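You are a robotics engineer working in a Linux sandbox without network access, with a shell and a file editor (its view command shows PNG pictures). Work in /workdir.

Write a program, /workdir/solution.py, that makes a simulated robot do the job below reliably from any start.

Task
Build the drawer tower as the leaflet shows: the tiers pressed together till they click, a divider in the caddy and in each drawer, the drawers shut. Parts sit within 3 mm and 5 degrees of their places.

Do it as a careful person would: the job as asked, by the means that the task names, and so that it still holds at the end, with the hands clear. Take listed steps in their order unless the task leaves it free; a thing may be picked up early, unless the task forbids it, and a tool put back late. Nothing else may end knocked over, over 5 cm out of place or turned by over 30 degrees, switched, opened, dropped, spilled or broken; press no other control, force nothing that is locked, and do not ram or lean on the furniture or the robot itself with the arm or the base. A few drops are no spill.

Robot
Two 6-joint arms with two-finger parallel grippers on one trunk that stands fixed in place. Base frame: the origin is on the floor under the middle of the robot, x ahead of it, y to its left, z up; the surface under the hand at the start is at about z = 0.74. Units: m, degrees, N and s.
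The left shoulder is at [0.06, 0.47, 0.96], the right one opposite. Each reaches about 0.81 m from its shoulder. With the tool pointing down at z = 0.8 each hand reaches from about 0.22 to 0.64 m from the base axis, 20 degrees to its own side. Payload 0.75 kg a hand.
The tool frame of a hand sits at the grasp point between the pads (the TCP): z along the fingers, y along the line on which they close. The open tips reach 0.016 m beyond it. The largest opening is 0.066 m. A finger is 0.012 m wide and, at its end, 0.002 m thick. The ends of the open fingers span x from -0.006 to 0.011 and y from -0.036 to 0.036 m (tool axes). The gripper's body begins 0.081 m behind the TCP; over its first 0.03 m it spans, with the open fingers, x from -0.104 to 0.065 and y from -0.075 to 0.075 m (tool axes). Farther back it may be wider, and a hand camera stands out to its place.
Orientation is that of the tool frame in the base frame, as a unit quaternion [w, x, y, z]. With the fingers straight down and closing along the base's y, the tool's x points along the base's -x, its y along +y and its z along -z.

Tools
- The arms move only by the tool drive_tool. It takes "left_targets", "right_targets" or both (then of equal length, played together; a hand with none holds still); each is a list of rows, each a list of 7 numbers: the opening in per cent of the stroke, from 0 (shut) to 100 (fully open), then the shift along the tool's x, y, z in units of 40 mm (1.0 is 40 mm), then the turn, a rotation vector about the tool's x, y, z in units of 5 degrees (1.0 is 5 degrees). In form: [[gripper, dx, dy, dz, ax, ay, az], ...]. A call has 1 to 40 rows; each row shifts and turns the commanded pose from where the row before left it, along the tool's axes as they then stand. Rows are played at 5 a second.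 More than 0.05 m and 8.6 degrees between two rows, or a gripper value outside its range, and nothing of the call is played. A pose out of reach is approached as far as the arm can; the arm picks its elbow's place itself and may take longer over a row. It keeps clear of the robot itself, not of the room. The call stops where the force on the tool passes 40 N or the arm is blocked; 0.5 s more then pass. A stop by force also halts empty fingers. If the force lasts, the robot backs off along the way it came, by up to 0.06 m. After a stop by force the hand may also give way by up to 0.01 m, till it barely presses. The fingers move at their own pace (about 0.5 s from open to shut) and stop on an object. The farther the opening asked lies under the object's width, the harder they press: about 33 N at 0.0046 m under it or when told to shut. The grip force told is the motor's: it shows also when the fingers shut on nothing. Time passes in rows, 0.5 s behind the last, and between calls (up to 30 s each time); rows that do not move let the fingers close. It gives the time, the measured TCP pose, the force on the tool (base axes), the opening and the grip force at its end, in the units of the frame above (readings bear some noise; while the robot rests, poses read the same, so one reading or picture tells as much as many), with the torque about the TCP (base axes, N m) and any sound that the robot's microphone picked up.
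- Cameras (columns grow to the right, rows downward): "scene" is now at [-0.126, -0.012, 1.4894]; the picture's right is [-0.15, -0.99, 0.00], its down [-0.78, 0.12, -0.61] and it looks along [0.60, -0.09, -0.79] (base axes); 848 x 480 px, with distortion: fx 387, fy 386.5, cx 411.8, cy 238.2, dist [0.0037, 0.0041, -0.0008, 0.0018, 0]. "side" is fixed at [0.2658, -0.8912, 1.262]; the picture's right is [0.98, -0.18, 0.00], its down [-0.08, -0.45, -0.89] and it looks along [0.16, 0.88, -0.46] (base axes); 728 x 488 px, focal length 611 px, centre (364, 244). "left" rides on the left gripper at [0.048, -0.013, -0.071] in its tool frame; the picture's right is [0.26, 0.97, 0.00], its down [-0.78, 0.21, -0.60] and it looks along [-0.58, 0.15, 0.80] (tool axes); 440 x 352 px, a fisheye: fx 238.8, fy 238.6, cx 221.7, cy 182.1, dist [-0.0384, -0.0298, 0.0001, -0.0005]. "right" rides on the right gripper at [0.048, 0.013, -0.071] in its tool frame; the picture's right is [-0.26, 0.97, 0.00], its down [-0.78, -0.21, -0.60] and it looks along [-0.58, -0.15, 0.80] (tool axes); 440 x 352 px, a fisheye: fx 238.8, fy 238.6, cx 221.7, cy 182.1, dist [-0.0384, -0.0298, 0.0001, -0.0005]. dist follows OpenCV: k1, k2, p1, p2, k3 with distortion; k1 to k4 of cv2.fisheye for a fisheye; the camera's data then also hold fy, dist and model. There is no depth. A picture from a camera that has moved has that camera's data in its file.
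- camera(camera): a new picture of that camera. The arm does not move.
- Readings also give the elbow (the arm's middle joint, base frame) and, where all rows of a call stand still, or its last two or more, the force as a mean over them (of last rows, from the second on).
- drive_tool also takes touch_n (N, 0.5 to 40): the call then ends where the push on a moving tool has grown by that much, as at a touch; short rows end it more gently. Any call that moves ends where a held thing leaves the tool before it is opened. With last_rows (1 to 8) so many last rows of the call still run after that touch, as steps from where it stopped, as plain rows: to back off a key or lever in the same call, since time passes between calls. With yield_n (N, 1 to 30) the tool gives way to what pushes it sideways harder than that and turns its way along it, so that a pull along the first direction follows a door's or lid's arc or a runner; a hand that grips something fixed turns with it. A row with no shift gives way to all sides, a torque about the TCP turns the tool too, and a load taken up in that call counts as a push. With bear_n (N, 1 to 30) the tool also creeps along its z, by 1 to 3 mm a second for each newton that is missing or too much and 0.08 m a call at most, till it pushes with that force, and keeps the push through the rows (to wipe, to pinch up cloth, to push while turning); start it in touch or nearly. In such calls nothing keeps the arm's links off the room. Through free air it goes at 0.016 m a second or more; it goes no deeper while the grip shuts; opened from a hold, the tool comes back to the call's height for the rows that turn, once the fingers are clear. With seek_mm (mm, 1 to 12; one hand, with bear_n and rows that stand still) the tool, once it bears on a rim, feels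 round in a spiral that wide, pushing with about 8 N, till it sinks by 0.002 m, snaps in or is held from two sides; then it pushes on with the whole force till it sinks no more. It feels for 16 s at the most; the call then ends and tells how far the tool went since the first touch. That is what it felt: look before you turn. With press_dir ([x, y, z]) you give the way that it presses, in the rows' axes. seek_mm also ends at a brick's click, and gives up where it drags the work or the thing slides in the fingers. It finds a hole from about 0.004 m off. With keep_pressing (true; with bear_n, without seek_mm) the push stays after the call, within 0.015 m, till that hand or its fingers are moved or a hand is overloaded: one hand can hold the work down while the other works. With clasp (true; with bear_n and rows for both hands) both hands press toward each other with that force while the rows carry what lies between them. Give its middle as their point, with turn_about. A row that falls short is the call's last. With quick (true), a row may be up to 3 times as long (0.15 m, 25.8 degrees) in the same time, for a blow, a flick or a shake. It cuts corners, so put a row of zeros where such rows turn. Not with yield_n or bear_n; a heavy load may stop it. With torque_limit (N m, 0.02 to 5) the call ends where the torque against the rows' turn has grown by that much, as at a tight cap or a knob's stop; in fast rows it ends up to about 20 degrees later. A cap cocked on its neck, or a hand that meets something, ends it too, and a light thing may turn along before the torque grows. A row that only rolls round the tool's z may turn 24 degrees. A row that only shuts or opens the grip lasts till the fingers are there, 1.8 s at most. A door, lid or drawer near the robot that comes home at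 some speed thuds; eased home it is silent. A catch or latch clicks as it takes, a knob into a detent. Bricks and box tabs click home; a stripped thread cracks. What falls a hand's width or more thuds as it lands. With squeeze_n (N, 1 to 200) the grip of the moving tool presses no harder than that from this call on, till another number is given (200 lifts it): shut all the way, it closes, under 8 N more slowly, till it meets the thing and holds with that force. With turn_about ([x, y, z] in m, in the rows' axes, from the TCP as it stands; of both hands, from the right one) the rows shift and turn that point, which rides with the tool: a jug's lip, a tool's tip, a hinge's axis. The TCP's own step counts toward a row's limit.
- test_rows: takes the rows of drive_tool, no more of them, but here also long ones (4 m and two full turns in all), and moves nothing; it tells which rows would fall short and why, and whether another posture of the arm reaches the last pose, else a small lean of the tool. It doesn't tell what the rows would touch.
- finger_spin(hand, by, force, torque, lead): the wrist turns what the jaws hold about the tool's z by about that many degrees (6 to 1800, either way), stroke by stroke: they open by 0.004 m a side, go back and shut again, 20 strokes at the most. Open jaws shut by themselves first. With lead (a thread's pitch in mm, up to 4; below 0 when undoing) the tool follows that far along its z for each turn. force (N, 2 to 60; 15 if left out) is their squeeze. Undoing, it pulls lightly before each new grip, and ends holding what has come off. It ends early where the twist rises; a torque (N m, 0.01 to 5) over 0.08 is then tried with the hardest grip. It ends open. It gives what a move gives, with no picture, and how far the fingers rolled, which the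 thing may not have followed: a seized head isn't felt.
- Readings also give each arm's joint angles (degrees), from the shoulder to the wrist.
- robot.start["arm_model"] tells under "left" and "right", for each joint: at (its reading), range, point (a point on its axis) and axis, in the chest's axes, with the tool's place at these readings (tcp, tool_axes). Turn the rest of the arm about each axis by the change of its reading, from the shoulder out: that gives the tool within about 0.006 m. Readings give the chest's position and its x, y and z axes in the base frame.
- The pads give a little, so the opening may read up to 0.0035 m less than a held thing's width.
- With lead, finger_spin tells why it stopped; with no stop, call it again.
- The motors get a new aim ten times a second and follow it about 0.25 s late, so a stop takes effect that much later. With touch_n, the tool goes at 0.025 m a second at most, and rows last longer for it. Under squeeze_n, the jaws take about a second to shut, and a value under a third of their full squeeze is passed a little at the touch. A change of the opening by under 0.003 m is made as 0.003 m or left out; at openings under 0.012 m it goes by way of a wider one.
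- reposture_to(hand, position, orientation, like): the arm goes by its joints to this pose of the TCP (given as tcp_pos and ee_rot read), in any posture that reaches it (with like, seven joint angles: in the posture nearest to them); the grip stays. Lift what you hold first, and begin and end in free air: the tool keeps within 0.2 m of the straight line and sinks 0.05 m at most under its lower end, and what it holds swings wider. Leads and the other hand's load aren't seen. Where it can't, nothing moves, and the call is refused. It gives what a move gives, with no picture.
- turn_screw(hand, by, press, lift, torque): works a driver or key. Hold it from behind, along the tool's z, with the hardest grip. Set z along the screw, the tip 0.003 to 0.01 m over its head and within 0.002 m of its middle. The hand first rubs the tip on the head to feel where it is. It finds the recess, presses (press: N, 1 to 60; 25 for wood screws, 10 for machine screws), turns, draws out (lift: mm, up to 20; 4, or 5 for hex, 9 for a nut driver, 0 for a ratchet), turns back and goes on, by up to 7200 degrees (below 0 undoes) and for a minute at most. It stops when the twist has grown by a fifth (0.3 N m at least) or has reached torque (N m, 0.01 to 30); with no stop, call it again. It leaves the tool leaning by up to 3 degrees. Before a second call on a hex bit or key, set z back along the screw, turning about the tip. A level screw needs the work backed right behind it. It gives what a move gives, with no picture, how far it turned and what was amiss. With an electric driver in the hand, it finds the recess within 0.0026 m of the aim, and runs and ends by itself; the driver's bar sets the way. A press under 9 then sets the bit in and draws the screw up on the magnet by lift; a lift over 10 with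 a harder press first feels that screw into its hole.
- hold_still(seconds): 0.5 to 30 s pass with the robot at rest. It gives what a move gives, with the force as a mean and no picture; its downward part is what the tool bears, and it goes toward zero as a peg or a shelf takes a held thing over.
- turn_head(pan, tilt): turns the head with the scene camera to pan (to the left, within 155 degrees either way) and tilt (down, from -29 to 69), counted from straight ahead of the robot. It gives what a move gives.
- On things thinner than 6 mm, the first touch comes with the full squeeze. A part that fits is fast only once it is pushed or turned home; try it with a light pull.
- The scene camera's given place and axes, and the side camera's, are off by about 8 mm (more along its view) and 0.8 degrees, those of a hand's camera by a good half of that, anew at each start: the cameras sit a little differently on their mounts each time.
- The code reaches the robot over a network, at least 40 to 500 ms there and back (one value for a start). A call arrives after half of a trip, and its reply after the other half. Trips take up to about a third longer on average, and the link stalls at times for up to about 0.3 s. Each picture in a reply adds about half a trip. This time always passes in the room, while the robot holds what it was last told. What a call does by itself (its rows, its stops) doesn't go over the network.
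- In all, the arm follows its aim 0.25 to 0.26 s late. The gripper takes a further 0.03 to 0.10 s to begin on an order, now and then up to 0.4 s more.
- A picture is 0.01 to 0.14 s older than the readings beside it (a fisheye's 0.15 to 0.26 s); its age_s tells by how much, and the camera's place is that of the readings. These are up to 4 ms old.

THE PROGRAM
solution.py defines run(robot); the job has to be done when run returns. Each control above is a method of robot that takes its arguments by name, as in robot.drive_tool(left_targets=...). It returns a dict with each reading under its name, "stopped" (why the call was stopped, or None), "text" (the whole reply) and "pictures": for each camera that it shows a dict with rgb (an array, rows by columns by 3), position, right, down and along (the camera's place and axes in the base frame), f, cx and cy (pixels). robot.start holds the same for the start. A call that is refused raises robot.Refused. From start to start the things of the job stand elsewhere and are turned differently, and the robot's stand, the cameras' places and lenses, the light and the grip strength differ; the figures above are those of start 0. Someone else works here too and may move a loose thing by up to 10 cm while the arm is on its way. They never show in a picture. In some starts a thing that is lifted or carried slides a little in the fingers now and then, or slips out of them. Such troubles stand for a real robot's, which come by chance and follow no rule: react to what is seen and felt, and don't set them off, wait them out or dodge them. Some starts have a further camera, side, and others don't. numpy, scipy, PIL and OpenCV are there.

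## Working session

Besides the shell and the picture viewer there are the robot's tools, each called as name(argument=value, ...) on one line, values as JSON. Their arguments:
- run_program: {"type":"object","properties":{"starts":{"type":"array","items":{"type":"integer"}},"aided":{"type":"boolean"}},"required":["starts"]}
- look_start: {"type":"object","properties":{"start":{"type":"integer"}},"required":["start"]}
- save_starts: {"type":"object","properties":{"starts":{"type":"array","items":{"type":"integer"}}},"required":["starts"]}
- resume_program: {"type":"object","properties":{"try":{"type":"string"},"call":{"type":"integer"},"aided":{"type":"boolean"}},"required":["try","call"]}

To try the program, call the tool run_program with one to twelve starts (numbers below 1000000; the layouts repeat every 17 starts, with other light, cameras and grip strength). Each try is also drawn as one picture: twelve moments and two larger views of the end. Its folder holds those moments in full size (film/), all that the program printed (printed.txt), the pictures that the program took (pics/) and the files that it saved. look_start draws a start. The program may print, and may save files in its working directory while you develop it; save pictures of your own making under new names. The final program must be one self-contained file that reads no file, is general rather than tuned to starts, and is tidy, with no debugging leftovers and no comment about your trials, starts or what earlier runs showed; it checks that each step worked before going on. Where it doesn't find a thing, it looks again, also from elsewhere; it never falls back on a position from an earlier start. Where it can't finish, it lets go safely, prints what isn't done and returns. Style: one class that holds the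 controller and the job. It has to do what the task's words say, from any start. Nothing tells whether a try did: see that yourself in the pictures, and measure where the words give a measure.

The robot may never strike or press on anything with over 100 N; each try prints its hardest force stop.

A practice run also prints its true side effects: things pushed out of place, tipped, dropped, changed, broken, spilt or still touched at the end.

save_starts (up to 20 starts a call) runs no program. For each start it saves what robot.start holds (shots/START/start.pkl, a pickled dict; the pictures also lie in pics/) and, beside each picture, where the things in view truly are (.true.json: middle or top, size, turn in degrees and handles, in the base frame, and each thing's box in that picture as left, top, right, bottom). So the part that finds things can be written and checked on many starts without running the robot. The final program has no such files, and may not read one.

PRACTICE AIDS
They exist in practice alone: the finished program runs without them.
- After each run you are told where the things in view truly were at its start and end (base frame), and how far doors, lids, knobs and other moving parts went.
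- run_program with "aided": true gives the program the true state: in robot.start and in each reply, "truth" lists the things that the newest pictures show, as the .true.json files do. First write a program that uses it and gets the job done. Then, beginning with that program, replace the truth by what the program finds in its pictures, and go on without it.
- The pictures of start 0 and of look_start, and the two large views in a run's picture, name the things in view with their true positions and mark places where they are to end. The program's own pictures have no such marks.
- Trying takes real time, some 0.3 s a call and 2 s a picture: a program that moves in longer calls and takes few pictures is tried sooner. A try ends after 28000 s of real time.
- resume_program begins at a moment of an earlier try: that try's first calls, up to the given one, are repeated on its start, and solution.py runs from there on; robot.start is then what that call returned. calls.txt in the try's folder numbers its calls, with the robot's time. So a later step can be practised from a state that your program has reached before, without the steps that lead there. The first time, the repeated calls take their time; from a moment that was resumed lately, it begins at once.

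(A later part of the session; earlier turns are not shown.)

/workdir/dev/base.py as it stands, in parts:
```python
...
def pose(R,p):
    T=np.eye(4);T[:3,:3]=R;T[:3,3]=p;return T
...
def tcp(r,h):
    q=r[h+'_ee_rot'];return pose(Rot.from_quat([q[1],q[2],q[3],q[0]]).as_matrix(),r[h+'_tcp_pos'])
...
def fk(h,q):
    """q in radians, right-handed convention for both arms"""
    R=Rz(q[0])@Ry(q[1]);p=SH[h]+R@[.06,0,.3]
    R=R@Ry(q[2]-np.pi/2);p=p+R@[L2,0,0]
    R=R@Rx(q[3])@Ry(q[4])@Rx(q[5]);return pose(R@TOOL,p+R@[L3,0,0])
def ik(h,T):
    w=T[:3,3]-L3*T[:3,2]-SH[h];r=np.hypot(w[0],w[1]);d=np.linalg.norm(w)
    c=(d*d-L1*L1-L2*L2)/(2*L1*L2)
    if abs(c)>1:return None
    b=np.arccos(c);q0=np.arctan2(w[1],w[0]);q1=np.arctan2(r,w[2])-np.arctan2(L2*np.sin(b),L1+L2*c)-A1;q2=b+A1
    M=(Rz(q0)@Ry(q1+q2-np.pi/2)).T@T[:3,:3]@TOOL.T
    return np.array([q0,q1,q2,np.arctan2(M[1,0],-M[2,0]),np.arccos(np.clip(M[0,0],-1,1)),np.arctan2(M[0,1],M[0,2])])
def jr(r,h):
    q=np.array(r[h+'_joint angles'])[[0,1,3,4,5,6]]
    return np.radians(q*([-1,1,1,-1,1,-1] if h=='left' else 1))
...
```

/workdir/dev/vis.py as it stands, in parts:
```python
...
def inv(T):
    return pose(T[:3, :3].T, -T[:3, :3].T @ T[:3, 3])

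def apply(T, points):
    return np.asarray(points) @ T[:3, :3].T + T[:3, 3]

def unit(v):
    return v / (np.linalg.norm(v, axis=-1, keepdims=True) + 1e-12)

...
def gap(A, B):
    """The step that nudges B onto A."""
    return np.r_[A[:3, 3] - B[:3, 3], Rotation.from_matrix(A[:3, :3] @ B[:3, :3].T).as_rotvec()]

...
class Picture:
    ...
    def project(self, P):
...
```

```bash
cd /workdir; head -32 runs/005_start0/printed.txt | cut -c1-150; python -c "
import pickle,sys,numpy as np
sys.path.insert(0,'dev');from base import *
L=pickle.load(open('runs/005_start0/log.pkl','rb'))
for t,c,r in L[2:]:
    M=tcp(r,'right');print(((M[:3,3]-c['right'][:3,3])*1e3).round(1),r['right_joint angles'],np.degrees(ik('right',M)).round(2),np.degrees(ik('right',c['right'])).round(2))
" | head -40
```

```text
play left t 2.9 pos [0.3322 0.4175 1.0977] err mm [ 2.2 -2.5 -2.3] deg [-0.5 -0.3  0. ] F [8.3, -1.6, 4.8] q [10.7, -15.4, 0.0, 99.2, 0.4, 95.9, 10.6]
play right t 4.6 pos [ 0.3619 -0.0283  0.907 ] err mm [1.9 1.7 7. ] deg [ 0.7 -0.2 -0.1] F [0.7, 0.5, 2.8] q [60.4, 33.5, 0.0, 71.4, -13.8, 67.5, 65.0
a -3.0 [-3.05 -1.41 -0.53 -2.85  0.1  -2.71] 5.8
a -2.0 [-1.97 -1.46 -0.49 -1.98  0.09 -2.15] 6.9
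a -1.9 [-2.01 -1.51 -0.41 -1.81 -0.01 -2.23] 7.9
a -1.8 [-2.01 -1.51 -0.41 -1.81 -0.01 -2.23] 8.8
a -1.7 [-1.8  -1.56 -0.16 -1.76 -0.1  -1.99] 9.8
a -1.6 [-1.64 -1.46 -0.17 -1.73  0.04 -1.73] 10.8
a -1.5 [-1.63 -1.43 -0.23 -1.46  0.34 -1.74] 11.7
a -1.0 [-1.08 -1.34 -0.13 -1.21  0.16 -1.45] 12.7
a 0.0 [-0.32 -0.51 -0.13 -0.08 -0.04 -0.36] 13.6
a -0.2 [-0.3  -0.56 -0.02 -0.1  -0.08 -0.21] 14.6
a -0.4 [-0.39 -0.61  0.03 -0.07  0.14 -0.45] 15.6
a -0.6 [-0.47 -0.54 -0.43 -0.3   0.52 -0.43] 16.5
a -0.8 [-0.67 -0.5  -0.47 -0.44  0.51 -0.7 ] 17.5
a -1.0 [-0.83 -0.52 -0.38 -0.47  0.24 -0.92] 18.6
a -1.2 [-1.06 -0.42 -0.55 -0.6   0.27 -1.35] 19.5
a -1.4 [-1.18 -0.5  -0.4  -1.25  0.12 -1.35] 20.5
a -1.6 [-1.46 -0.44 -0.49 -1.27  0.19 -1.52] 21.4
a -1.8 [-1.51 -0.64 -0.17 -1.66 -0.03 -1.63] 22.5
a -2.0 [-1.91 -0.51 -0.38 -1.65  0.28 -2.19] 23.4
a -2.2 [-2.03 -0.98 -0.22 -1.77  0.11 -2.18] 24.4
a -2.4 [-2.23 -1.16 -0.26 -2.13  0.22 -2.19] 25.3
a -2.5 [-2.31 -1.14 -0.31 -2.11  0.23 -2.28] 26.3
a -2.55 [-2.47 -1.22 -0.23 -2.08  0.18 -2.56] 27.2
a -2.6 [-2.53 -1.27 -0.24 -2.07  0.22 -2.64] 28.3
a -2.65 [-2.47 -1.36 -0.34 -2.54  0.31 -2.46] 29.2
a -1.0 [-1.01 -1.51  0.06 -1.06 -0.14 -1.39] 30.2
a 1.0 [ 0.95  0.24  0.24  0.64 -0.06  0.68] 31.4
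a 3.0 [ 2.99  2.08  0.36  2.63 -0.16  3.03] 32.5
a 2.0 [ 1.89  2.35  0.14  2.13 -0.06  1.76] 33.5
a 1.0 [ 0.96  1.89  0.11  1.16 -0.07  1.25] 34.5
[  0.5   0.8 -12. ] [57.5, 32.5, 0.0, 71.6, -17.0, 67.2, 62.5] [ 57.52  32.43  71.66 -17.01  67.2   62.6 ] [ 57.56  30.84  72.19 -17.16  67.1   62.31]
[ 0.6  1.5 -2.3] [58.6, 32.5, 0.0, 71.6, -16.1, 67.2, 63.1] [ 58.59  32.38  71.7  -16.14  67.19  63.16] [ 58.56  31.84  72.19 -16.16  67.1   63.31]
[ 1.5  0.9 -1.4] [58.6, 32.5, 0.0, 71.7, -15.9, 67.2, 63.0] [ 58.55  32.33  71.78 -15.98  67.1   63.08] [ 58.66  31.94  72.19 -16.06  67.1   63.41]
[ 2.5  0.2 -0.4] [58.6, 32.5, 0.0, 71.7, -15.9, 67.2, 63.0] [ 58.55  32.33  71.78 -15.98  67.1   63.08] [ 58.76  32.04  72.19 -15.96  67.1   63.51]
[ 1.4  0.2 -0.3] [58.8, 32.4, 0.0, 71.8, -15.9, 67.1, 63.3] [ 58.76  32.28  72.03 -15.92  67.01  63.32] [ 58.86  32.14  72.19 -15.86  67.1   63.61]
[ 1.   0.1 -0.2] [58.9, 32.4, 0.0, 71.9, -15.8, 67.1, 63.4] [ 58.92  32.38  72.02 -15.89  67.15  63.58] [ 58.96  32.24  72.19 -15.76  67.1   63.71]
[ 0.9 -0.9  0.5] [58.9, 32.4, 0.0, 71.9, -15.5, 67.3, 63.4] [ 58.93  32.41  71.96 -15.62  67.44  63.57] [ 59.06  32.34  72.19 -15.66  67.1   63.81]
[ 1.4 -0.4  3.9] [59.5, 32.6, 0.0, 71.9, -15.3, 67.3, 63.8] [ 59.49  32.51  72.06 -15.37  67.26  63.86] [ 59.56  32.84  72.19 -15.16  67.1   64.31]
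[ 3.3 -0.7  5.5] [60.2, 33.4, 0.0, 72.0, -14.2, 67.1, 65.0] [ 60.24  33.33  72.07 -14.25  67.06  64.95] [ 60.56  33.84  72.19 -14.16  67.1   65.31]
[0.8 0.2 3.4] [60.2, 33.4, 0.0, 72.0, -14.2, 67.2, 65.0] [ 60.26  33.28  72.17 -14.26  67.03  65.1 ] [ 60.36  33.64  72.19 -14.36  67.1   65.11]
[-1.2  0.1  1.5] [60.2, 33.4, 0.0, 71.9, -14.2, 67.5, 64.8] [ 60.17  33.23  72.23 -14.24  67.25  64.86] [ 60.16  33.44  72.19 -14.56  67.1   64.91]
[-1.6  1.2  1.4] [60.1, 33.4, 0.0, 71.7, -14.5, 67.7, 64.8] [ 60.09  33.3   71.76 -14.47  67.63  64.88] [ 59.96  33.24  72.19 -14.76  67.1   64.71]
[-1.7  1.3 -0.7] [59.9, 33.4, 0.0, 71.6, -14.5, 67.7, 64.6] [ 59.89  33.35  71.73 -14.6   67.61  64.61] [ 59.76  33.04  72.19 -14.96  67.1   64.51]
[-2.4  2.1 -2.9] [59.7, 33.4, 0.0, 71.7, -14.6, 67.4, 64.3] [ 59.73  33.32  71.81 -14.64  67.35  64.39] [ 59.56  32.84  72.19 -15.16  67.1   64.31]
[-2.2  2.4 -4.8] [59.5, 33.4, 0.0, 71.7, -14.7, 67.3, 63.9] [ 59.5   33.42  71.64 -14.76  67.38  63.96] [ 59.36  32.64  72.19 -15.36  67.1   64.11]
[-1.7  2.  -6.3] [59.4, 33.4, 0.0, 71.7, -15.4, 67.3, 63.9] [ 59.38  33.34  71.79 -15.41  67.22  63.96] [ 59.16  32.44  72.19 -15.56  67.1   63.91]
[-1.5  1.8 -8.4] [59.1, 33.4, 0.0, 71.7, -15.4, 67.3, 63.7] [ 59.1   33.4   71.7  -15.43  67.29  63.79] [ 58.96  32.24  72.19 -15.76  67.1   63.71]
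[ -2.6   1.7 -10. ] [59.0, 33.3, 0.0, 71.8, -15.8, 67.2, 63.6] [ 59.05  33.2   72.02 -15.82  67.08  63.68] [ 58.76  32.04  72.19 -15.96  67.1   63.51]
[ -1.8   0.6 -12.2] [58.6, 33.4, 0.0, 71.8, -15.8, 67.4, 63.1] [ 58.66  33.33  71.82 -15.81  67.39  63.12] [ 58.56  31.84  72.19 -16.16  67.1   63.31]
[ -2.6   1.3 -10.5] [58.5, 33.0, 0.0, 71.8, -15.9, 67.3, 63.1] [ 58.54  32.86  71.98 -15.93  67.22  63.14] [ 58.36  31.64  72.19 -16.36  67.1   63.11]
[ -2.2   0.9 -10.5] [58.3, 32.8, 0.0, 71.8, -16.2, 67.3, 63.0] [ 58.33  32.68  71.94 -16.29  67.33  63.12] [ 58.16  31.44  72.19 -16.56  67.1   62.91]
[ -2.6   1.3 -11.4] [58.2, 32.8, 0.0, 71.8, -16.2, 67.3, 62.9] [ 58.25  32.7   71.89 -16.27  67.34  63.03] [ 58.06  31.34  72.19 -16.66  67.1   62.81]
[ -2.1   0.7 -11.6] [58.1, 32.7, 0.0, 71.8, -16.2, 67.4, 62.8] [ 58.09  32.63  71.96 -16.24  67.28  62.75] [ 58.01  31.29  72.19 -16.71  67.1   62.76]
[ -2.2   0.6 -11.6] [58.1, 32.7, 0.0, 71.8, -16.2, 67.4, 62.7] [ 58.03  32.57  71.95 -16.23  67.32  62.67] [ 57.96  31.24  72.19 -16.76  67.1   62.71]
[ -1.7   0.8 -10.3] [58.1, 32.5, 0.0, 71.8, -16.6, 67.4, 62.7] [ 58.09  32.48  71.86 -16.71  67.42  62.85] [ 57.91  31.19  72.19 -16.81  67.1   62.66]
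[0.5 0.5 4.5] [59.6, 32.5, 0.0, 72.1, -15.2, 67.1, 63.8] [ 59.56  32.33  72.25 -15.23  66.96  63.93] [ 59.56  32.84  72.19 -15.16  67.1   64.31]
[ 1.3 -0.8  6. ] [61.5, 34.3, 0.0, 72.2, -13.5, 67.2, 65.9] [ 61.52  34.08  72.43 -13.52  67.05  65.99] [ 61.56  34.84  72.19 -13.16  67.1   66.31]
[ 1.2 -0.4  6.8] [63.6, 36.1, 0.0, 72.3, -11.5, 67.1, 68.3] [ 63.55  35.93  72.55 -11.53  66.94  68.34] [ 63.56  36.84  72.19 -11.16  67.1   68.31]
[ 0.  -1.2 -4. ] [62.5, 36.3, 0.0, 72.3, -12.0, 67.1, 67.1] [ 62.45  36.19  72.33 -12.03  67.05  67.08] [ 62.56  35.84  72.19 -12.16  67.1   67.31]
[-0.9 -1.3 -8.9] [61.5, 35.8, 0.0, 72.3, -13.0, 67.1, 66.6] [ 61.52  35.73  72.31 -13.    67.03  66.56] [ 61.56  34.84  72.19 -13.16  67.1   66.31]
[-0.6 -1.7 -9.5] [60.4, 34.8, 0.0, 72.2, -13.7, 67.1, 65.1] [ 60.4   34.81  72.23 -13.76  67.19  65.23] [ 60.56  33.84  72.19 -14.16  67.1   65.31]
[ -0.7  -5.4 -13.5] [60.3, 34.9, 0.0, 69.8, -14.0, 64.4, 65.1] [ 60.33  34.75  69.99 -14.09  64.24  65.14] [ 60.56  33.84  69.19 -14.16  64.1   65.31]
[ 1.7 -0.4 -8.5] [60.3, 34.9, 0.0, 70.0, -14.1, 64.8, 65.1] [ 60.33  34.78  70.13 -14.05  64.74  65.2 ] [ 60.56  33.84  70.19 -14.16  65.1   65.31]
[ 1.8 -0.7 -8.8] [60.3, 34.9, 0.0, 70.2, -14.1, 64.8, 65.1] [ 60.33  34.69  70.47 -14.13  64.6   65.27] [ 60.56  33.84  70.29 -14.16  65.2   65.31]
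[ 1.1 -1.2 -8.7] [60.3, 34.9, 0.0, 70.2, -14.0, 65.3, 65.2] [ 60.33  34.78  70.32 -13.97  65.22  65.14] [ 60.56  33.84  70.39 -14.16  65.3   65.31]
[ 1.5 -0.7 -8.1] [60.3, 34.9, 0.0, 70.2, -14.0, 65.3, 65.2] [ 60.32  34.75  70.4  -13.98  65.18  65.14] [ 60.56  33.84  70.49 -14.16  65.4   65.31]
[ 0.9 -0.7 -9. ] [60.4, 34.9, 0.0, 70.5, -14.0, 65.2, 65.2] [ 60.38  34.76  70.65 -14.01  65.19  65.24] [ 60.56  33.84  70.59 -14.16  65.5   65.31]
[-0.8  0.5 -8.6] [60.7, 34.9, 0.0, 70.6, -14.2, 65.4, 65.4] [ 60.68  34.76  70.71 -14.27  65.35  65.5 ] [ 60.56  33.84  70.69 -14.16  65.6   65.31]
[ 0.8  3.  -5.5] [60.7, 34.9, 0.0, 70.6, -14.2, 65.8, 65.4] [ 60.65  34.82  70.56 -14.19  65.85  65.48] [ 60.56  33.84  71.19 -14.16  66.1   65.31]
[-0.1  1.7 -6.2] [60.6, 34.8, 0.0, 71.7, -14.1, 67.0, 65.0] [ 60.66  34.74  71.82 -14.18  66.95  65.03] [ 60.56  33.84  72.19 -14.16  67.1   65.31]Exception ignored on flushing sys.stdout:
BrokenPipeError: [Errno 32] Broken pipe
```

```bash
cd /workdir; cat > tmp/n.py <<'EOF'
import pickle,sys,numpy as np
sys.path.insert(0,'dev');from base import *
import vis
L=pickle.load(open('runs/005_start0/log.pkl','rb'))
E=np.array([vis.gap(tcp(r,'right'),fk('right',jr(r,'right'))) for t,c,r in L[2:]])
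print('tcp-fk mean',E.mean(0)*[1e3,1e3,1e3,57,57,57],'std',E.std(0)*[1e3,1e3,1e3,57,57,57])
E=np.array([vis.gap(tcp(r,'left'),fk('left',jr(r,'left'))) for t,c,r in L[2:]])
print('left',E.mean(0)*[1e3,1e3,1e3,57,57,57],'std',E.std(0)*[1e3,1e3,1e3,57,57,57])
for run,h in(('003_start0','right'),('004_start14','left')):
    L=pickle.load(open(f'runs/{run}/log.pkl','rb'));A=[];B=[]
    for t,c,r in L:
        if 't' in r:last=r
        p=r.get('pictures',{}).get(h)
        if p is None:continue
        C=vis.Picture(p).read
        A.append(vis.inv(tcp(last,h))@C);B.append(vis.inv(fk(h,jr(last,h)))@C)
    for M in(A,B):
        E=np.array([vis.gap(m,M[0]) for m in M])*[1e3,1e3,1e3,57,57,57];print(run,E.std(0))
    print({k:v for k,v in p.items() if k!='rgb'})
print(last['text'])
EOF
python tmp/n.py
```

```text
tcp-fk mean [-0.1083 -0.2499  0.3237  0.0268 -0.0491 -0.0306] std [0.2884 0.2429 0.4199 0.0689 0.0501 0.0636]
left [-0.3046  0.4113 -0.2598 -0.0305 -0.1054  0.0281] std [0.0491 0.0177 0.0272 0.     0.     0.    ]
003_start0 [0.3017 0.3189 0.3174 0.1182 0.1224 0.0865]
003_start0 [0.4323 0.4356 0.3994 0.1188 0.132  0.088 ]
{'position': array([ 0.3897, -0.0213,  0.9172]), 'right': array([-0.9999,  0.0012, -0.012 ]), 'down': array([-0.0098,  0.5092,  0.8606]), 'along': array([ 0.0071,  0.8606, -0.5092]), 'f': 238.8, 'cx': 221.7, 'cy': 182.1, 'fy': 238.6, 'dist': array([-0.0384, -0.0298,  0.0001, -0.0005]), 'model': 'fisheye', 'age_s': 0.174}
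004_start14 [0.3438 0.4065 0.3101 0.0804 0.1073 0.114 ]
004_start14 [0.5463 0.418  0.3498 0.0675 0.0952 0.0974]Traceback (most recent call last):
  File "/workdir/tmp/n.py", line 19, in <module>
    print({k:v for k,v in p.items() if k!='rgb'})
                          ^^^^^^^
AttributeError: 'NoneType' object has no attribute 'items'
```

```bash
cd /workdir; python - <<'EOF'
import cv2,numpy as np,pickle
ims=[]
for i,h in((0,'right'),(14,'left')):
    s=pickle.load(open(f'shots/{i}/start.pkl','rb'))
    a=s['pictures'][h]['rgb'][::-1,::-1,::-1]
    a=(255*(a/255.)**0.55).astype(np.uint8)
    ims.append(cv2.resize(a[100:],None,fx=2,fy=2,interpolation=cv2.INTER_CUBIC))
cv2.imwrite('tmp/a.png',np.vstack(ims))
EOF
```

```text
(no output)
```

View /workdir/tmp/a.png

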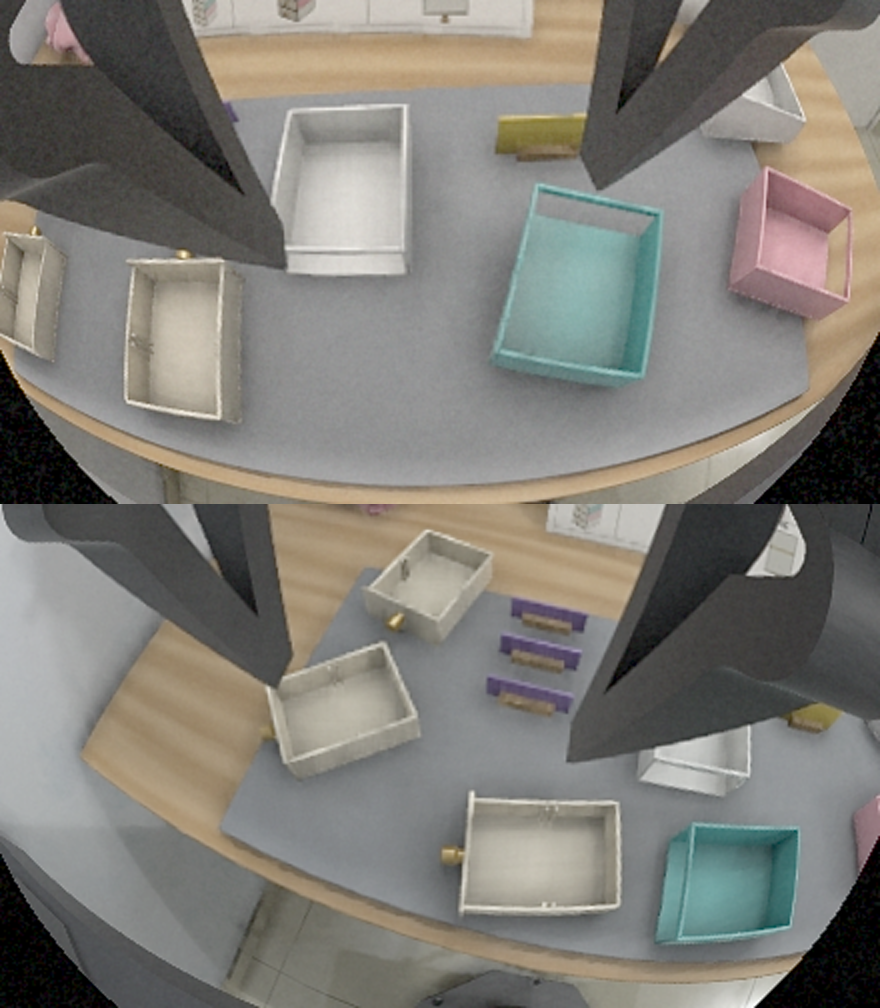

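```bash
cd /workdir; cat > dev/f2.py <<'EOF'
import sys;sys.path.insert(0,'dev')
from models import *
import base,pickle
from scipy.optimize import minimize
MOUNT={'left':pose(Rotation.from_euler('xyz',[-36.64,0,75.146],degrees=True).as_matrix(),[.047945,-.01234,-.07099]),
'right':pose(Rotation.from_euler('xyz',[-36.63,0.03,104.863],degrees=True).as_matrix(),[.047564,.011915,-.07167])}
def outline(par,o=33):
    x0,x1,t,a0,a1,b=par;H=30
    segs=[]
    for s in(-1,1):
        c=np.array([[a0,o,16-H],[x0,o,16],[x1,o,16],[x1,o+t,16],[a1,o+b,16-H]])*[1,s,1]/1e3
        for i,n in((0,10),(1,6),(3,12)):
            for k in range(n):segs.append((c[i]+(c[i+1]-c[i])*(k+.5)/n,(c[i+1]-c[i])*s))
    return np.array(segs)
def score(pic,h,par,D,w=1.5):
    S=outline(par);C=inv(MOUNT[h]);P=apply(C,S[:,0]);n=unit(pic.project(apply(C,S[:,0]+.01*S[:,1]))-pic.project(P))@[[0,-1],[1,0]]
    uv=pic.project(P+D[:,None]@C[:3,:3].T).astype(np.float32)
    a,b=(cv2.remap(pic.soft,uv+(k*w*n).astype(np.float32),None,cv2.INTER_LINEAR) for k in(1,-1))
    return (a-b).mean(1),uv,n
def find(pic,h,par):
    d=np.zeros(3);rng=np.random.default_rng(0)
    for s,w in((.005,5),(.002,3),(.001,2),(.0004,1.5),(.00015,1.5)):
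        D=d+rng.normal(size=(1500,3))*s;sc=score(pic,h,par,D,w)[0];d=D[sc.argmax()]
    return d,sc.max()
V=[]
for i in range(17):
    s=pickle.load(open(f'shots/{i}/start.pkl','rb'))
    for h in('left','right'):
        p=Picture(s['pictures'][h]);g=cv2.GaussianBlur(p.rgb.max(2),(0,0),.7);p.soft=np.clip(g/p.level,.2,.75).astype(np.float32);V.append((h,p))
par=np.array([-6,11,2,-16,17,16.])
for it in range(5):
    F=[find(p,h,par) for h,p in V];D=np.array([f[0] for f in F])
    print(par.round(2),np.mean([f[1] for f in F]))
    for k in(0,1):print(' mean',D[k::2].mean(0)*1e3,'std',D[k::2].std(0)*1e3)
    r=minimize(lambda x:-np.mean([score(p,h,np.r_[x[0],11,x[1:]],d[None],2)[0][0] for (h,p),d in zip(V,D)]),np.r_[par[0],par[2:]],method='Powell',options=dict(xtol=.02,ftol=1e-4));par=np.r_[r.x[0],11,r.x[1:]]
print(np.c_[D*1e3,[f[1] for f in F]].round(2))
ims=[]
for (h,p),d in list(zip(V,D))[:32:3][:6]:
    a=cv2.resize(p.rgb[...,::-1].astype(np.uint8),None,fx=2,fy=2)
    for u in score(p,h,par,d[None])[1][0]:cv2.circle(a,tuple(np.rint(u*2+.5).astype(int)),1,(0,255,0),-1)
    ims.append(a[::-1,::-1][200:520,100:800])
cv2.imwrite('tmp/a.png',np.vstack([np.hstack(ims[i:i+2]) for i in(0,2,4)]))
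EOF
python dev/f2.py
```

```text
[ -6.  11.   2. -16.  17.  16.] 0.2186634
 mean [  2.0391  -2.0527 -10.7088] std [3.0029 2.8884 6.2415]
 mean [  0.8855   0.8202 -11.7555] std [3.3113 3.2341 5.6581]
[ -7.86  11.     2.4  -12.95  16.87  15.91] 0.2436539
 mean [  2.5752  -2.3748 -12.3392] std [3.3313 3.2971 5.6152]
 mean [  1.6029   0.5556 -13.785 ] std [3.0742 2.8906 4.0542]
[ -7.91  11.     2.25 -12.43  16.84  15.9 ] 0.255922
 mean [  2.6341  -2.2089 -12.565 ] std [3.1089 3.4085 5.1143]
 mean [  1.6166   0.7869 -13.6689] std [3.0587 2.9447 4.675 ]
[ -7.73  11.     2.19 -12.19  16.81  15.88] 0.25935477
 mean [  2.938   -2.2132 -13.3415] std [3.3926 3.2915 4.6678]
 mean [  1.4527   0.8655 -13.2735] std [3.1298 3.0571 4.4019]
[ -7.53  11.     2.16 -11.99  16.71  16.  ] 0.26280093
 mean [  3.2354  -2.0749 -14.0603] std [3.1264 3.3004 3.2374]
 mean [  1.3857   1.0226 -12.6769] std [3.0242 3.1982 4.5193]
[[  2.85  -0.02 -15.87   0.28]
 [ -0.66   0.97  -6.97   0.21]
 [  7.81  -3.39 -19.44   0.27]
 [  1.55  -1.49 -19.77   0.33]
 [  5.75  -1.51 -16.75   0.31]
 [  1.03  -2.86 -13.37   0.23]
 [  3.03   3.15 -14.51   0.3 ]
 [  1.71   4.66  -9.1    0.22]
 [  0.19  -5.59 -12.42   0.32]
 [ -0.59   5.98 -11.86   0.23]
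 [ -1.9   -1.78 -10.31   0.23]
 [  3.57   2.73  -5.57   0.2 ]
 [  3.43  -9.39  -9.78   0.2 ]
 [ -2.37  -3.34  -5.17   0.22]
 [  2.14  -1.18 -11.69   0.21]
 [  6.8   -1.63 -18.38   0.3 ]
 [  5.56  -2.48 -18.53   0.3 ]
 [ -2.29  -2.5  -16.     0.32]
 [  6.2   -3.88  -9.73   0.21]
 [ -1.74  -0.03 -15.78   0.35]
 [  6.73   1.72 -16.58   0.31]
 [  6.58  -1.77 -16.28   0.35]
 [  6.74  -2.36 -17.71   0.3 ]
 [ -1.4    5.52 -13.6    0.22]
 [  1.7   -3.72  -9.73   0.22]
 [  4.09  -1.62 -15.12   0.23]
 [  3.69   3.1  -10.49   0.19]
 [  0.1    0.64  -8.97   0.21]
 [  0.75   2.02 -14.07   0.29]
 [  3.37   5.82  -7.16   0.19]
 [  4.39  -6.35 -16.82   0.19]
 [ -1.81   1.61 -15.3    0.36]
 [ -4.05  -3.62 -14.58   0.3 ]
 [  5.61   4.71 -17.09   0.33]]
```

View /workdir/tmp/a.png

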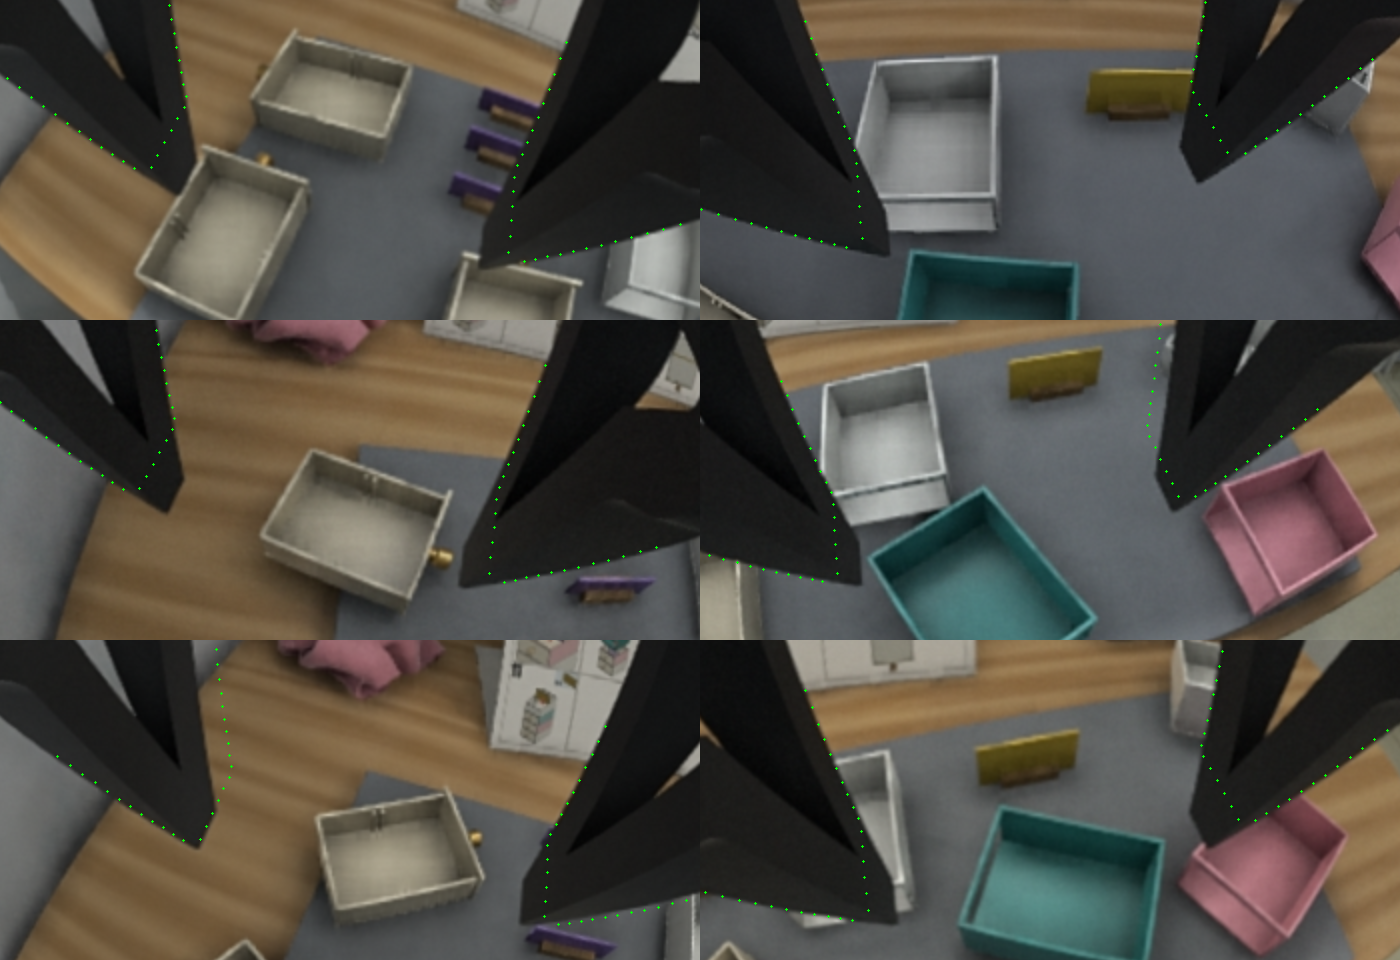

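```bash
cd /workdir; cat > dev/f3.py <<'EOF'
import sys;sys.path.insert(0,'dev')
from models import *
import base,pickle
from scipy.optimize import least_squares
MOUNT={'left':pose(Rotation.from_euler('xyz',[-36.64,0,75.146],degrees=True).as_matrix(),[.047945,-.01234,-.07099]),
'right':pose(Rotation.from_euler('xyz',[-36.63,0.03,104.863],degrees=True).as_matrix(),[.047564,.011915,-.07167])}
import matplotlib;matplotlib.use('Agg');import matplotlib.pyplot as plt
fig,ax=plt.subplots(2,2,figsize=(13,11))
for hi,h in enumerate(('left','right')):
  out=[]
  for i in range(17):
    s=pickle.load(open(f'shots/{i}/start.pkl','rb'));p=Picture(s['pictures'][h]);C=inv(MOUNT[h])
    tips=np.array([[.011,-.034,.016],[.011,.034,.016]]);uv=p.project(apply(C,tips));found=[]
    n,lab=cv2.connectedComponents(p.dark)
    for k in(0,1):
        b=p.project(apply(C,tips[k]*[1,1.3,-2]+[-.006,0,0]));m=lab==lab[int(b[1]),int(b[0])]
        d=unit(uv[k]-b);pts=np.argwhere(m)[:,::-1];pts=pts[np.linalg.norm(pts-uv[k],axis=1)<45]
        found.append(pts[(pts@d).argmax()] if len(pts) else [0,0])
    r=least_squares(lambda d:(p.project(apply(C,tips+d))-found).ravel(),np.zeros(3));out.append(np.r_[r.x*1e3,np.sqrt(2*r.cost)])
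    if r.cost>4:continue
    cs,_=cv2.findContours(p.dark,cv2.RETR_LIST,cv2.CHAIN_APPROX_NONE);pts=np.vstack(cs)[:,0].astype(float)
    q=cv2.fisheye.undistortPoints(pts[None],np.array([[p.focal[0],0,p.centre[0]],[0,p.focal[1],p.centre[1]],[0,0,1]]),p.dist)[0]
    ray=np.c_[q,np.ones(len(q))]@MOUNT[h][:3,:3].T;eye=MOUNT[h][:3,3]-r.x
    for k,y in enumerate((-.033,.033)):
        t=(y-eye[1])/ray[:,1];P=(eye+t[:,None]*ray)[t>0]*1e3;ax[hi,k].plot(P[:,0],P[:,2],'.',ms=1);ax[hi,k].axis([-30,45,-45,25]);ax[hi,k].grid(True)
  out=np.array(out);print(h,out.round(1).T,np.median(out,0),out.std(0))
plt.savefig('tmp/a.png',dpi=75)
EOF
python dev/f3.py
```

```text
Traceback (most recent call last):
  File "/workdir/dev/f3.py", line 7, in <module>
    import matplotlib;matplotlib.use('Agg');import matplotlib.pyplot as plt
    ^^^^^^^^^^^^^^^^^
ModuleNotFoundError: No module named 'matplotlib'
```

View /workdir/tmp/a.png

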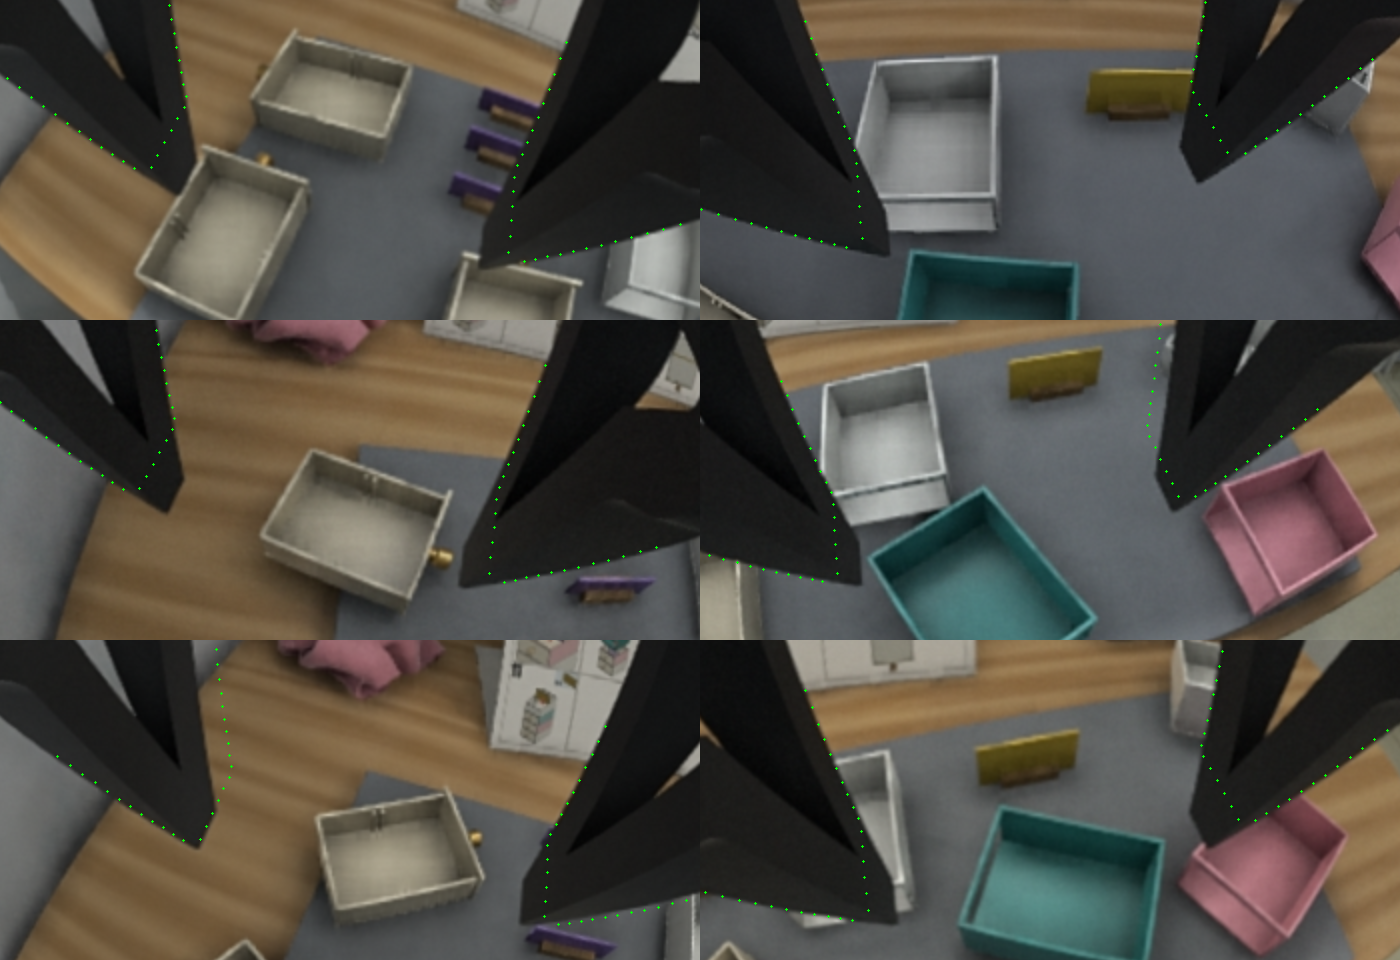

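```bash
cd /workdir; python - <<'EOF'
s=open('dev/f3.py').read()
s=s.replace("import matplotlib;matplotlib.use('Agg');import matplotlib.pyplot as plt\n","").replace("fig,ax=plt.subplots(2,2,figsize=(13,11))","IM=np.full((2,2,420,450,3),255,np.uint8)\nfor g in range(0,450,60):IM[:,:,g:g+1]=200;IM[:,:,:,g:g+1]=200")
s=s.replace("ax[hi,k].plot(P[:,0],P[:,2],'.',ms=1);ax[hi,k].axis([-30,45,-45,25]);ax[hi,k].grid(True)","u=np.rint(np.c_[(P[:,0]+30)*6,(P[:,2]+40)*6]).astype(int);u=u[(u>=0).all(1)&(u<[450,420]).all(1)];IM[hi,k,u[:,1],u[:,0]]=0")
s=s.replace("plt.savefig('tmp/a.png',dpi=75)","cv2.imwrite('tmp/a.png',np.vstack([np.hstack(r) for r in IM]))")
open('dev/f3.py','w').write(s)
EOF
python dev/f3.py
```

```text
left [[ -6.3  -0.3   1.2  -9.2  -4.6  -6.7  -0.6  -5.1  -2.4   2.7  -4.5  -1.4   0.1  -4.6  -9.7   0.1 -11.6]
 [ -5.3  -8.3   1.5  -1.5   4.6  -0.   -6.7  -5.8  -7.4 -10.9  -4.   -7.3  -3.6  -5.1  -2.6 -10.5  -2.8]
 [ 29.8  22.2  52.8  40.9  31.8   0.6  -2.2  28.5  24.4  14.8  34.4  24.9  -8.6  30.9  37.2  15.4   3.6]
 [ 27.7  19.6   4.9  25.   34.7   3.8   2.7  25.8  22.8  18.5  19.5  19.9   3.6  22.7  28.9  24.7   4.1]] [-4.4755 -5.0936 24.889  19.9472] [ 4.0003  3.9789 16.0854 10.0155]
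right [[ -3.5  -6.1  -7.4  -2.9  -5.3  -0.8  -7.1  -3.4 -10.5  -9.6  -3.3  -5.5  -4.7  -1.6   0.8  -9.8  -1.7]
 [ -1.   -2.2   3.    6.9   4.2   6.3   3.9   4.4  -3.9  -0.9   3.9   3.    4.1   0.3   8.8   1.1   4.3]
 [ -1.5  -1.2  34.2   1.   -0.9  25.9  31.4  31.    2.4   3.3  32.7  -5.9  31.5  -7.2  18.4   3.7   1.2]
 [  3.3   1.8  29.4   1.    2.2  20.7  31.1  22.8   2.6   1.2  21.2   3.4  25.6   2.6  23.1   1.5   1.1]] [-4.7236  3.8658  3.3234  3.3287] [ 3.1778  3.2677 15.252  11.4874]
```

View /workdir/tmp/a.png

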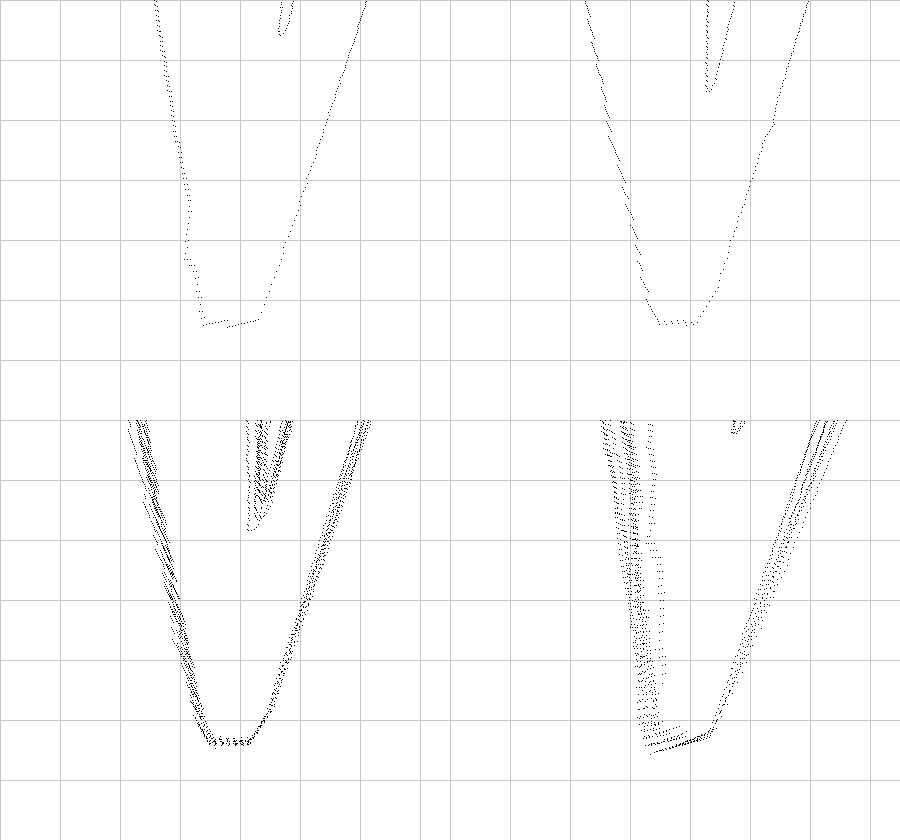

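```bash
cd /workdir; python - <<'EOF'
s=open('dev/f2.py').read()
s=s.replace("par=np.array([-6,11,2,-16,17,16.])","par=np.array([-3,6,2,-9,12,14.])")
s=s.replace("    r=minimize","    D=D-D.mean(0)*[1,0,0]\n    r=minimize").replace("np.r_[x[0],11,x[1:]]","x").replace("np.r_[par[0],par[2:]]","par").replace("par=np.r_[r.x[0],11,r.x[1:]]","par=r.x").replace("print(np.c_[D*1e3,[f[1] for f in F]].round(2))","D=np.array([find(p,h,par)[0] for h,p in V]);print(np.c_[D*1e3,[f[1] for f in F]].round(2).T)")
open('dev/f2.py','w').write(s)
EOF
python dev/f2.py
```

```text
[-3.  6.  2. -9. 12. 14.] 0.36823094
 mean [ 4.1088 -1.1647 -1.0083] std [3.852  3.0018 4.5705]
 mean [ 2.9162  0.1113 -1.9572] std [3.2711 3.2088 3.1509]
[ 0.11  8.95  3.13 -5.4  15.82 13.74] 0.37252402
 mean [ 0.6394 -1.1518 -1.1338] std [3.8598 3.0208 4.5583]
 mean [-0.5457  0.1117 -2.101 ] std [3.2872 3.211  3.1894]
[ 0.07  9.04  3.   -5.46 15.86 13.75] 0.37331417
 mean [ 0.637  -1.1554 -1.2277] std [3.8562 3.0133 4.556 ]
 mean [-0.5591  0.1173 -2.1912] std [3.2833 3.2067 3.1949]
[ 0.06  9.2   2.66 -5.52 15.88 13.76] 0.37404957
 mean [ 0.624  -1.1618 -1.3012] std [3.8362 3.0033 4.5053]
 mean [-0.5556  0.1242 -2.2953] std [3.2692 3.2057 3.2067]
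[ 0.09  9.24  2.5  -5.52 15.92 13.75] 0.37410998
 mean [ 0.6181 -1.1675 -1.3203] std [3.8274 3.0005 4.4996]
 mean [-0.5743  0.1271 -2.2806] std [3.261  3.201  3.2183]
[[ -1.47  -0.6    3.9   -2.65   1.73  -0.11  -1.37   0.36  -4.43  -2.25  -3.67   3.27   2.65  -1.03   0.62   2.92   1.64  -6.56   7.51  -6.55   2.9    2.58
    2.69  -1.76   3.25   2.99   1.58   1.55  -3.51   2.65   4.77  -6.18  -8.39   1.57]
 [  0.92  -0.81  -2.48  -2.06  -0.85  -4.3    4.67   6.74  -4.95   4.31  -0.37   0.44  -6.84  -3.03   0.52  -2.26  -1.61  -3.26  -4.05  -1.01   2.54  -2.65
   -1.6    3.47  -4.03  -3.16   1.56   0.73   3.     3.56  -3.3    1.14  -2.96   4.24]
 [  1.89  -2.52  -1.57  -3.13   0.88  -4.91   3.19  -0.62   5.76  -2.24  -0.72   0.06  -3.22  -4.64  -2.22  -1.15  -1.38  -0.18  -9.33   2.34   0.85   1.69
    0.4   -7.89  -9.95  -6.67   0.25  -8.52   2.04  -2.16 -10.52   1.8    1.64   0.16]
 [  0.34   0.38   0.33   0.4    0.37   0.39   0.36   0.44   0.37   0.42   0.34   0.37   0.37   0.38   0.38   0.37   0.36   0.36   0.38   0.4    0.39   0.39
    0.37   0.42   0.36   0.3    0.34   0.35   0.36   0.37   0.39   0.42   0.36   0.42]]
```

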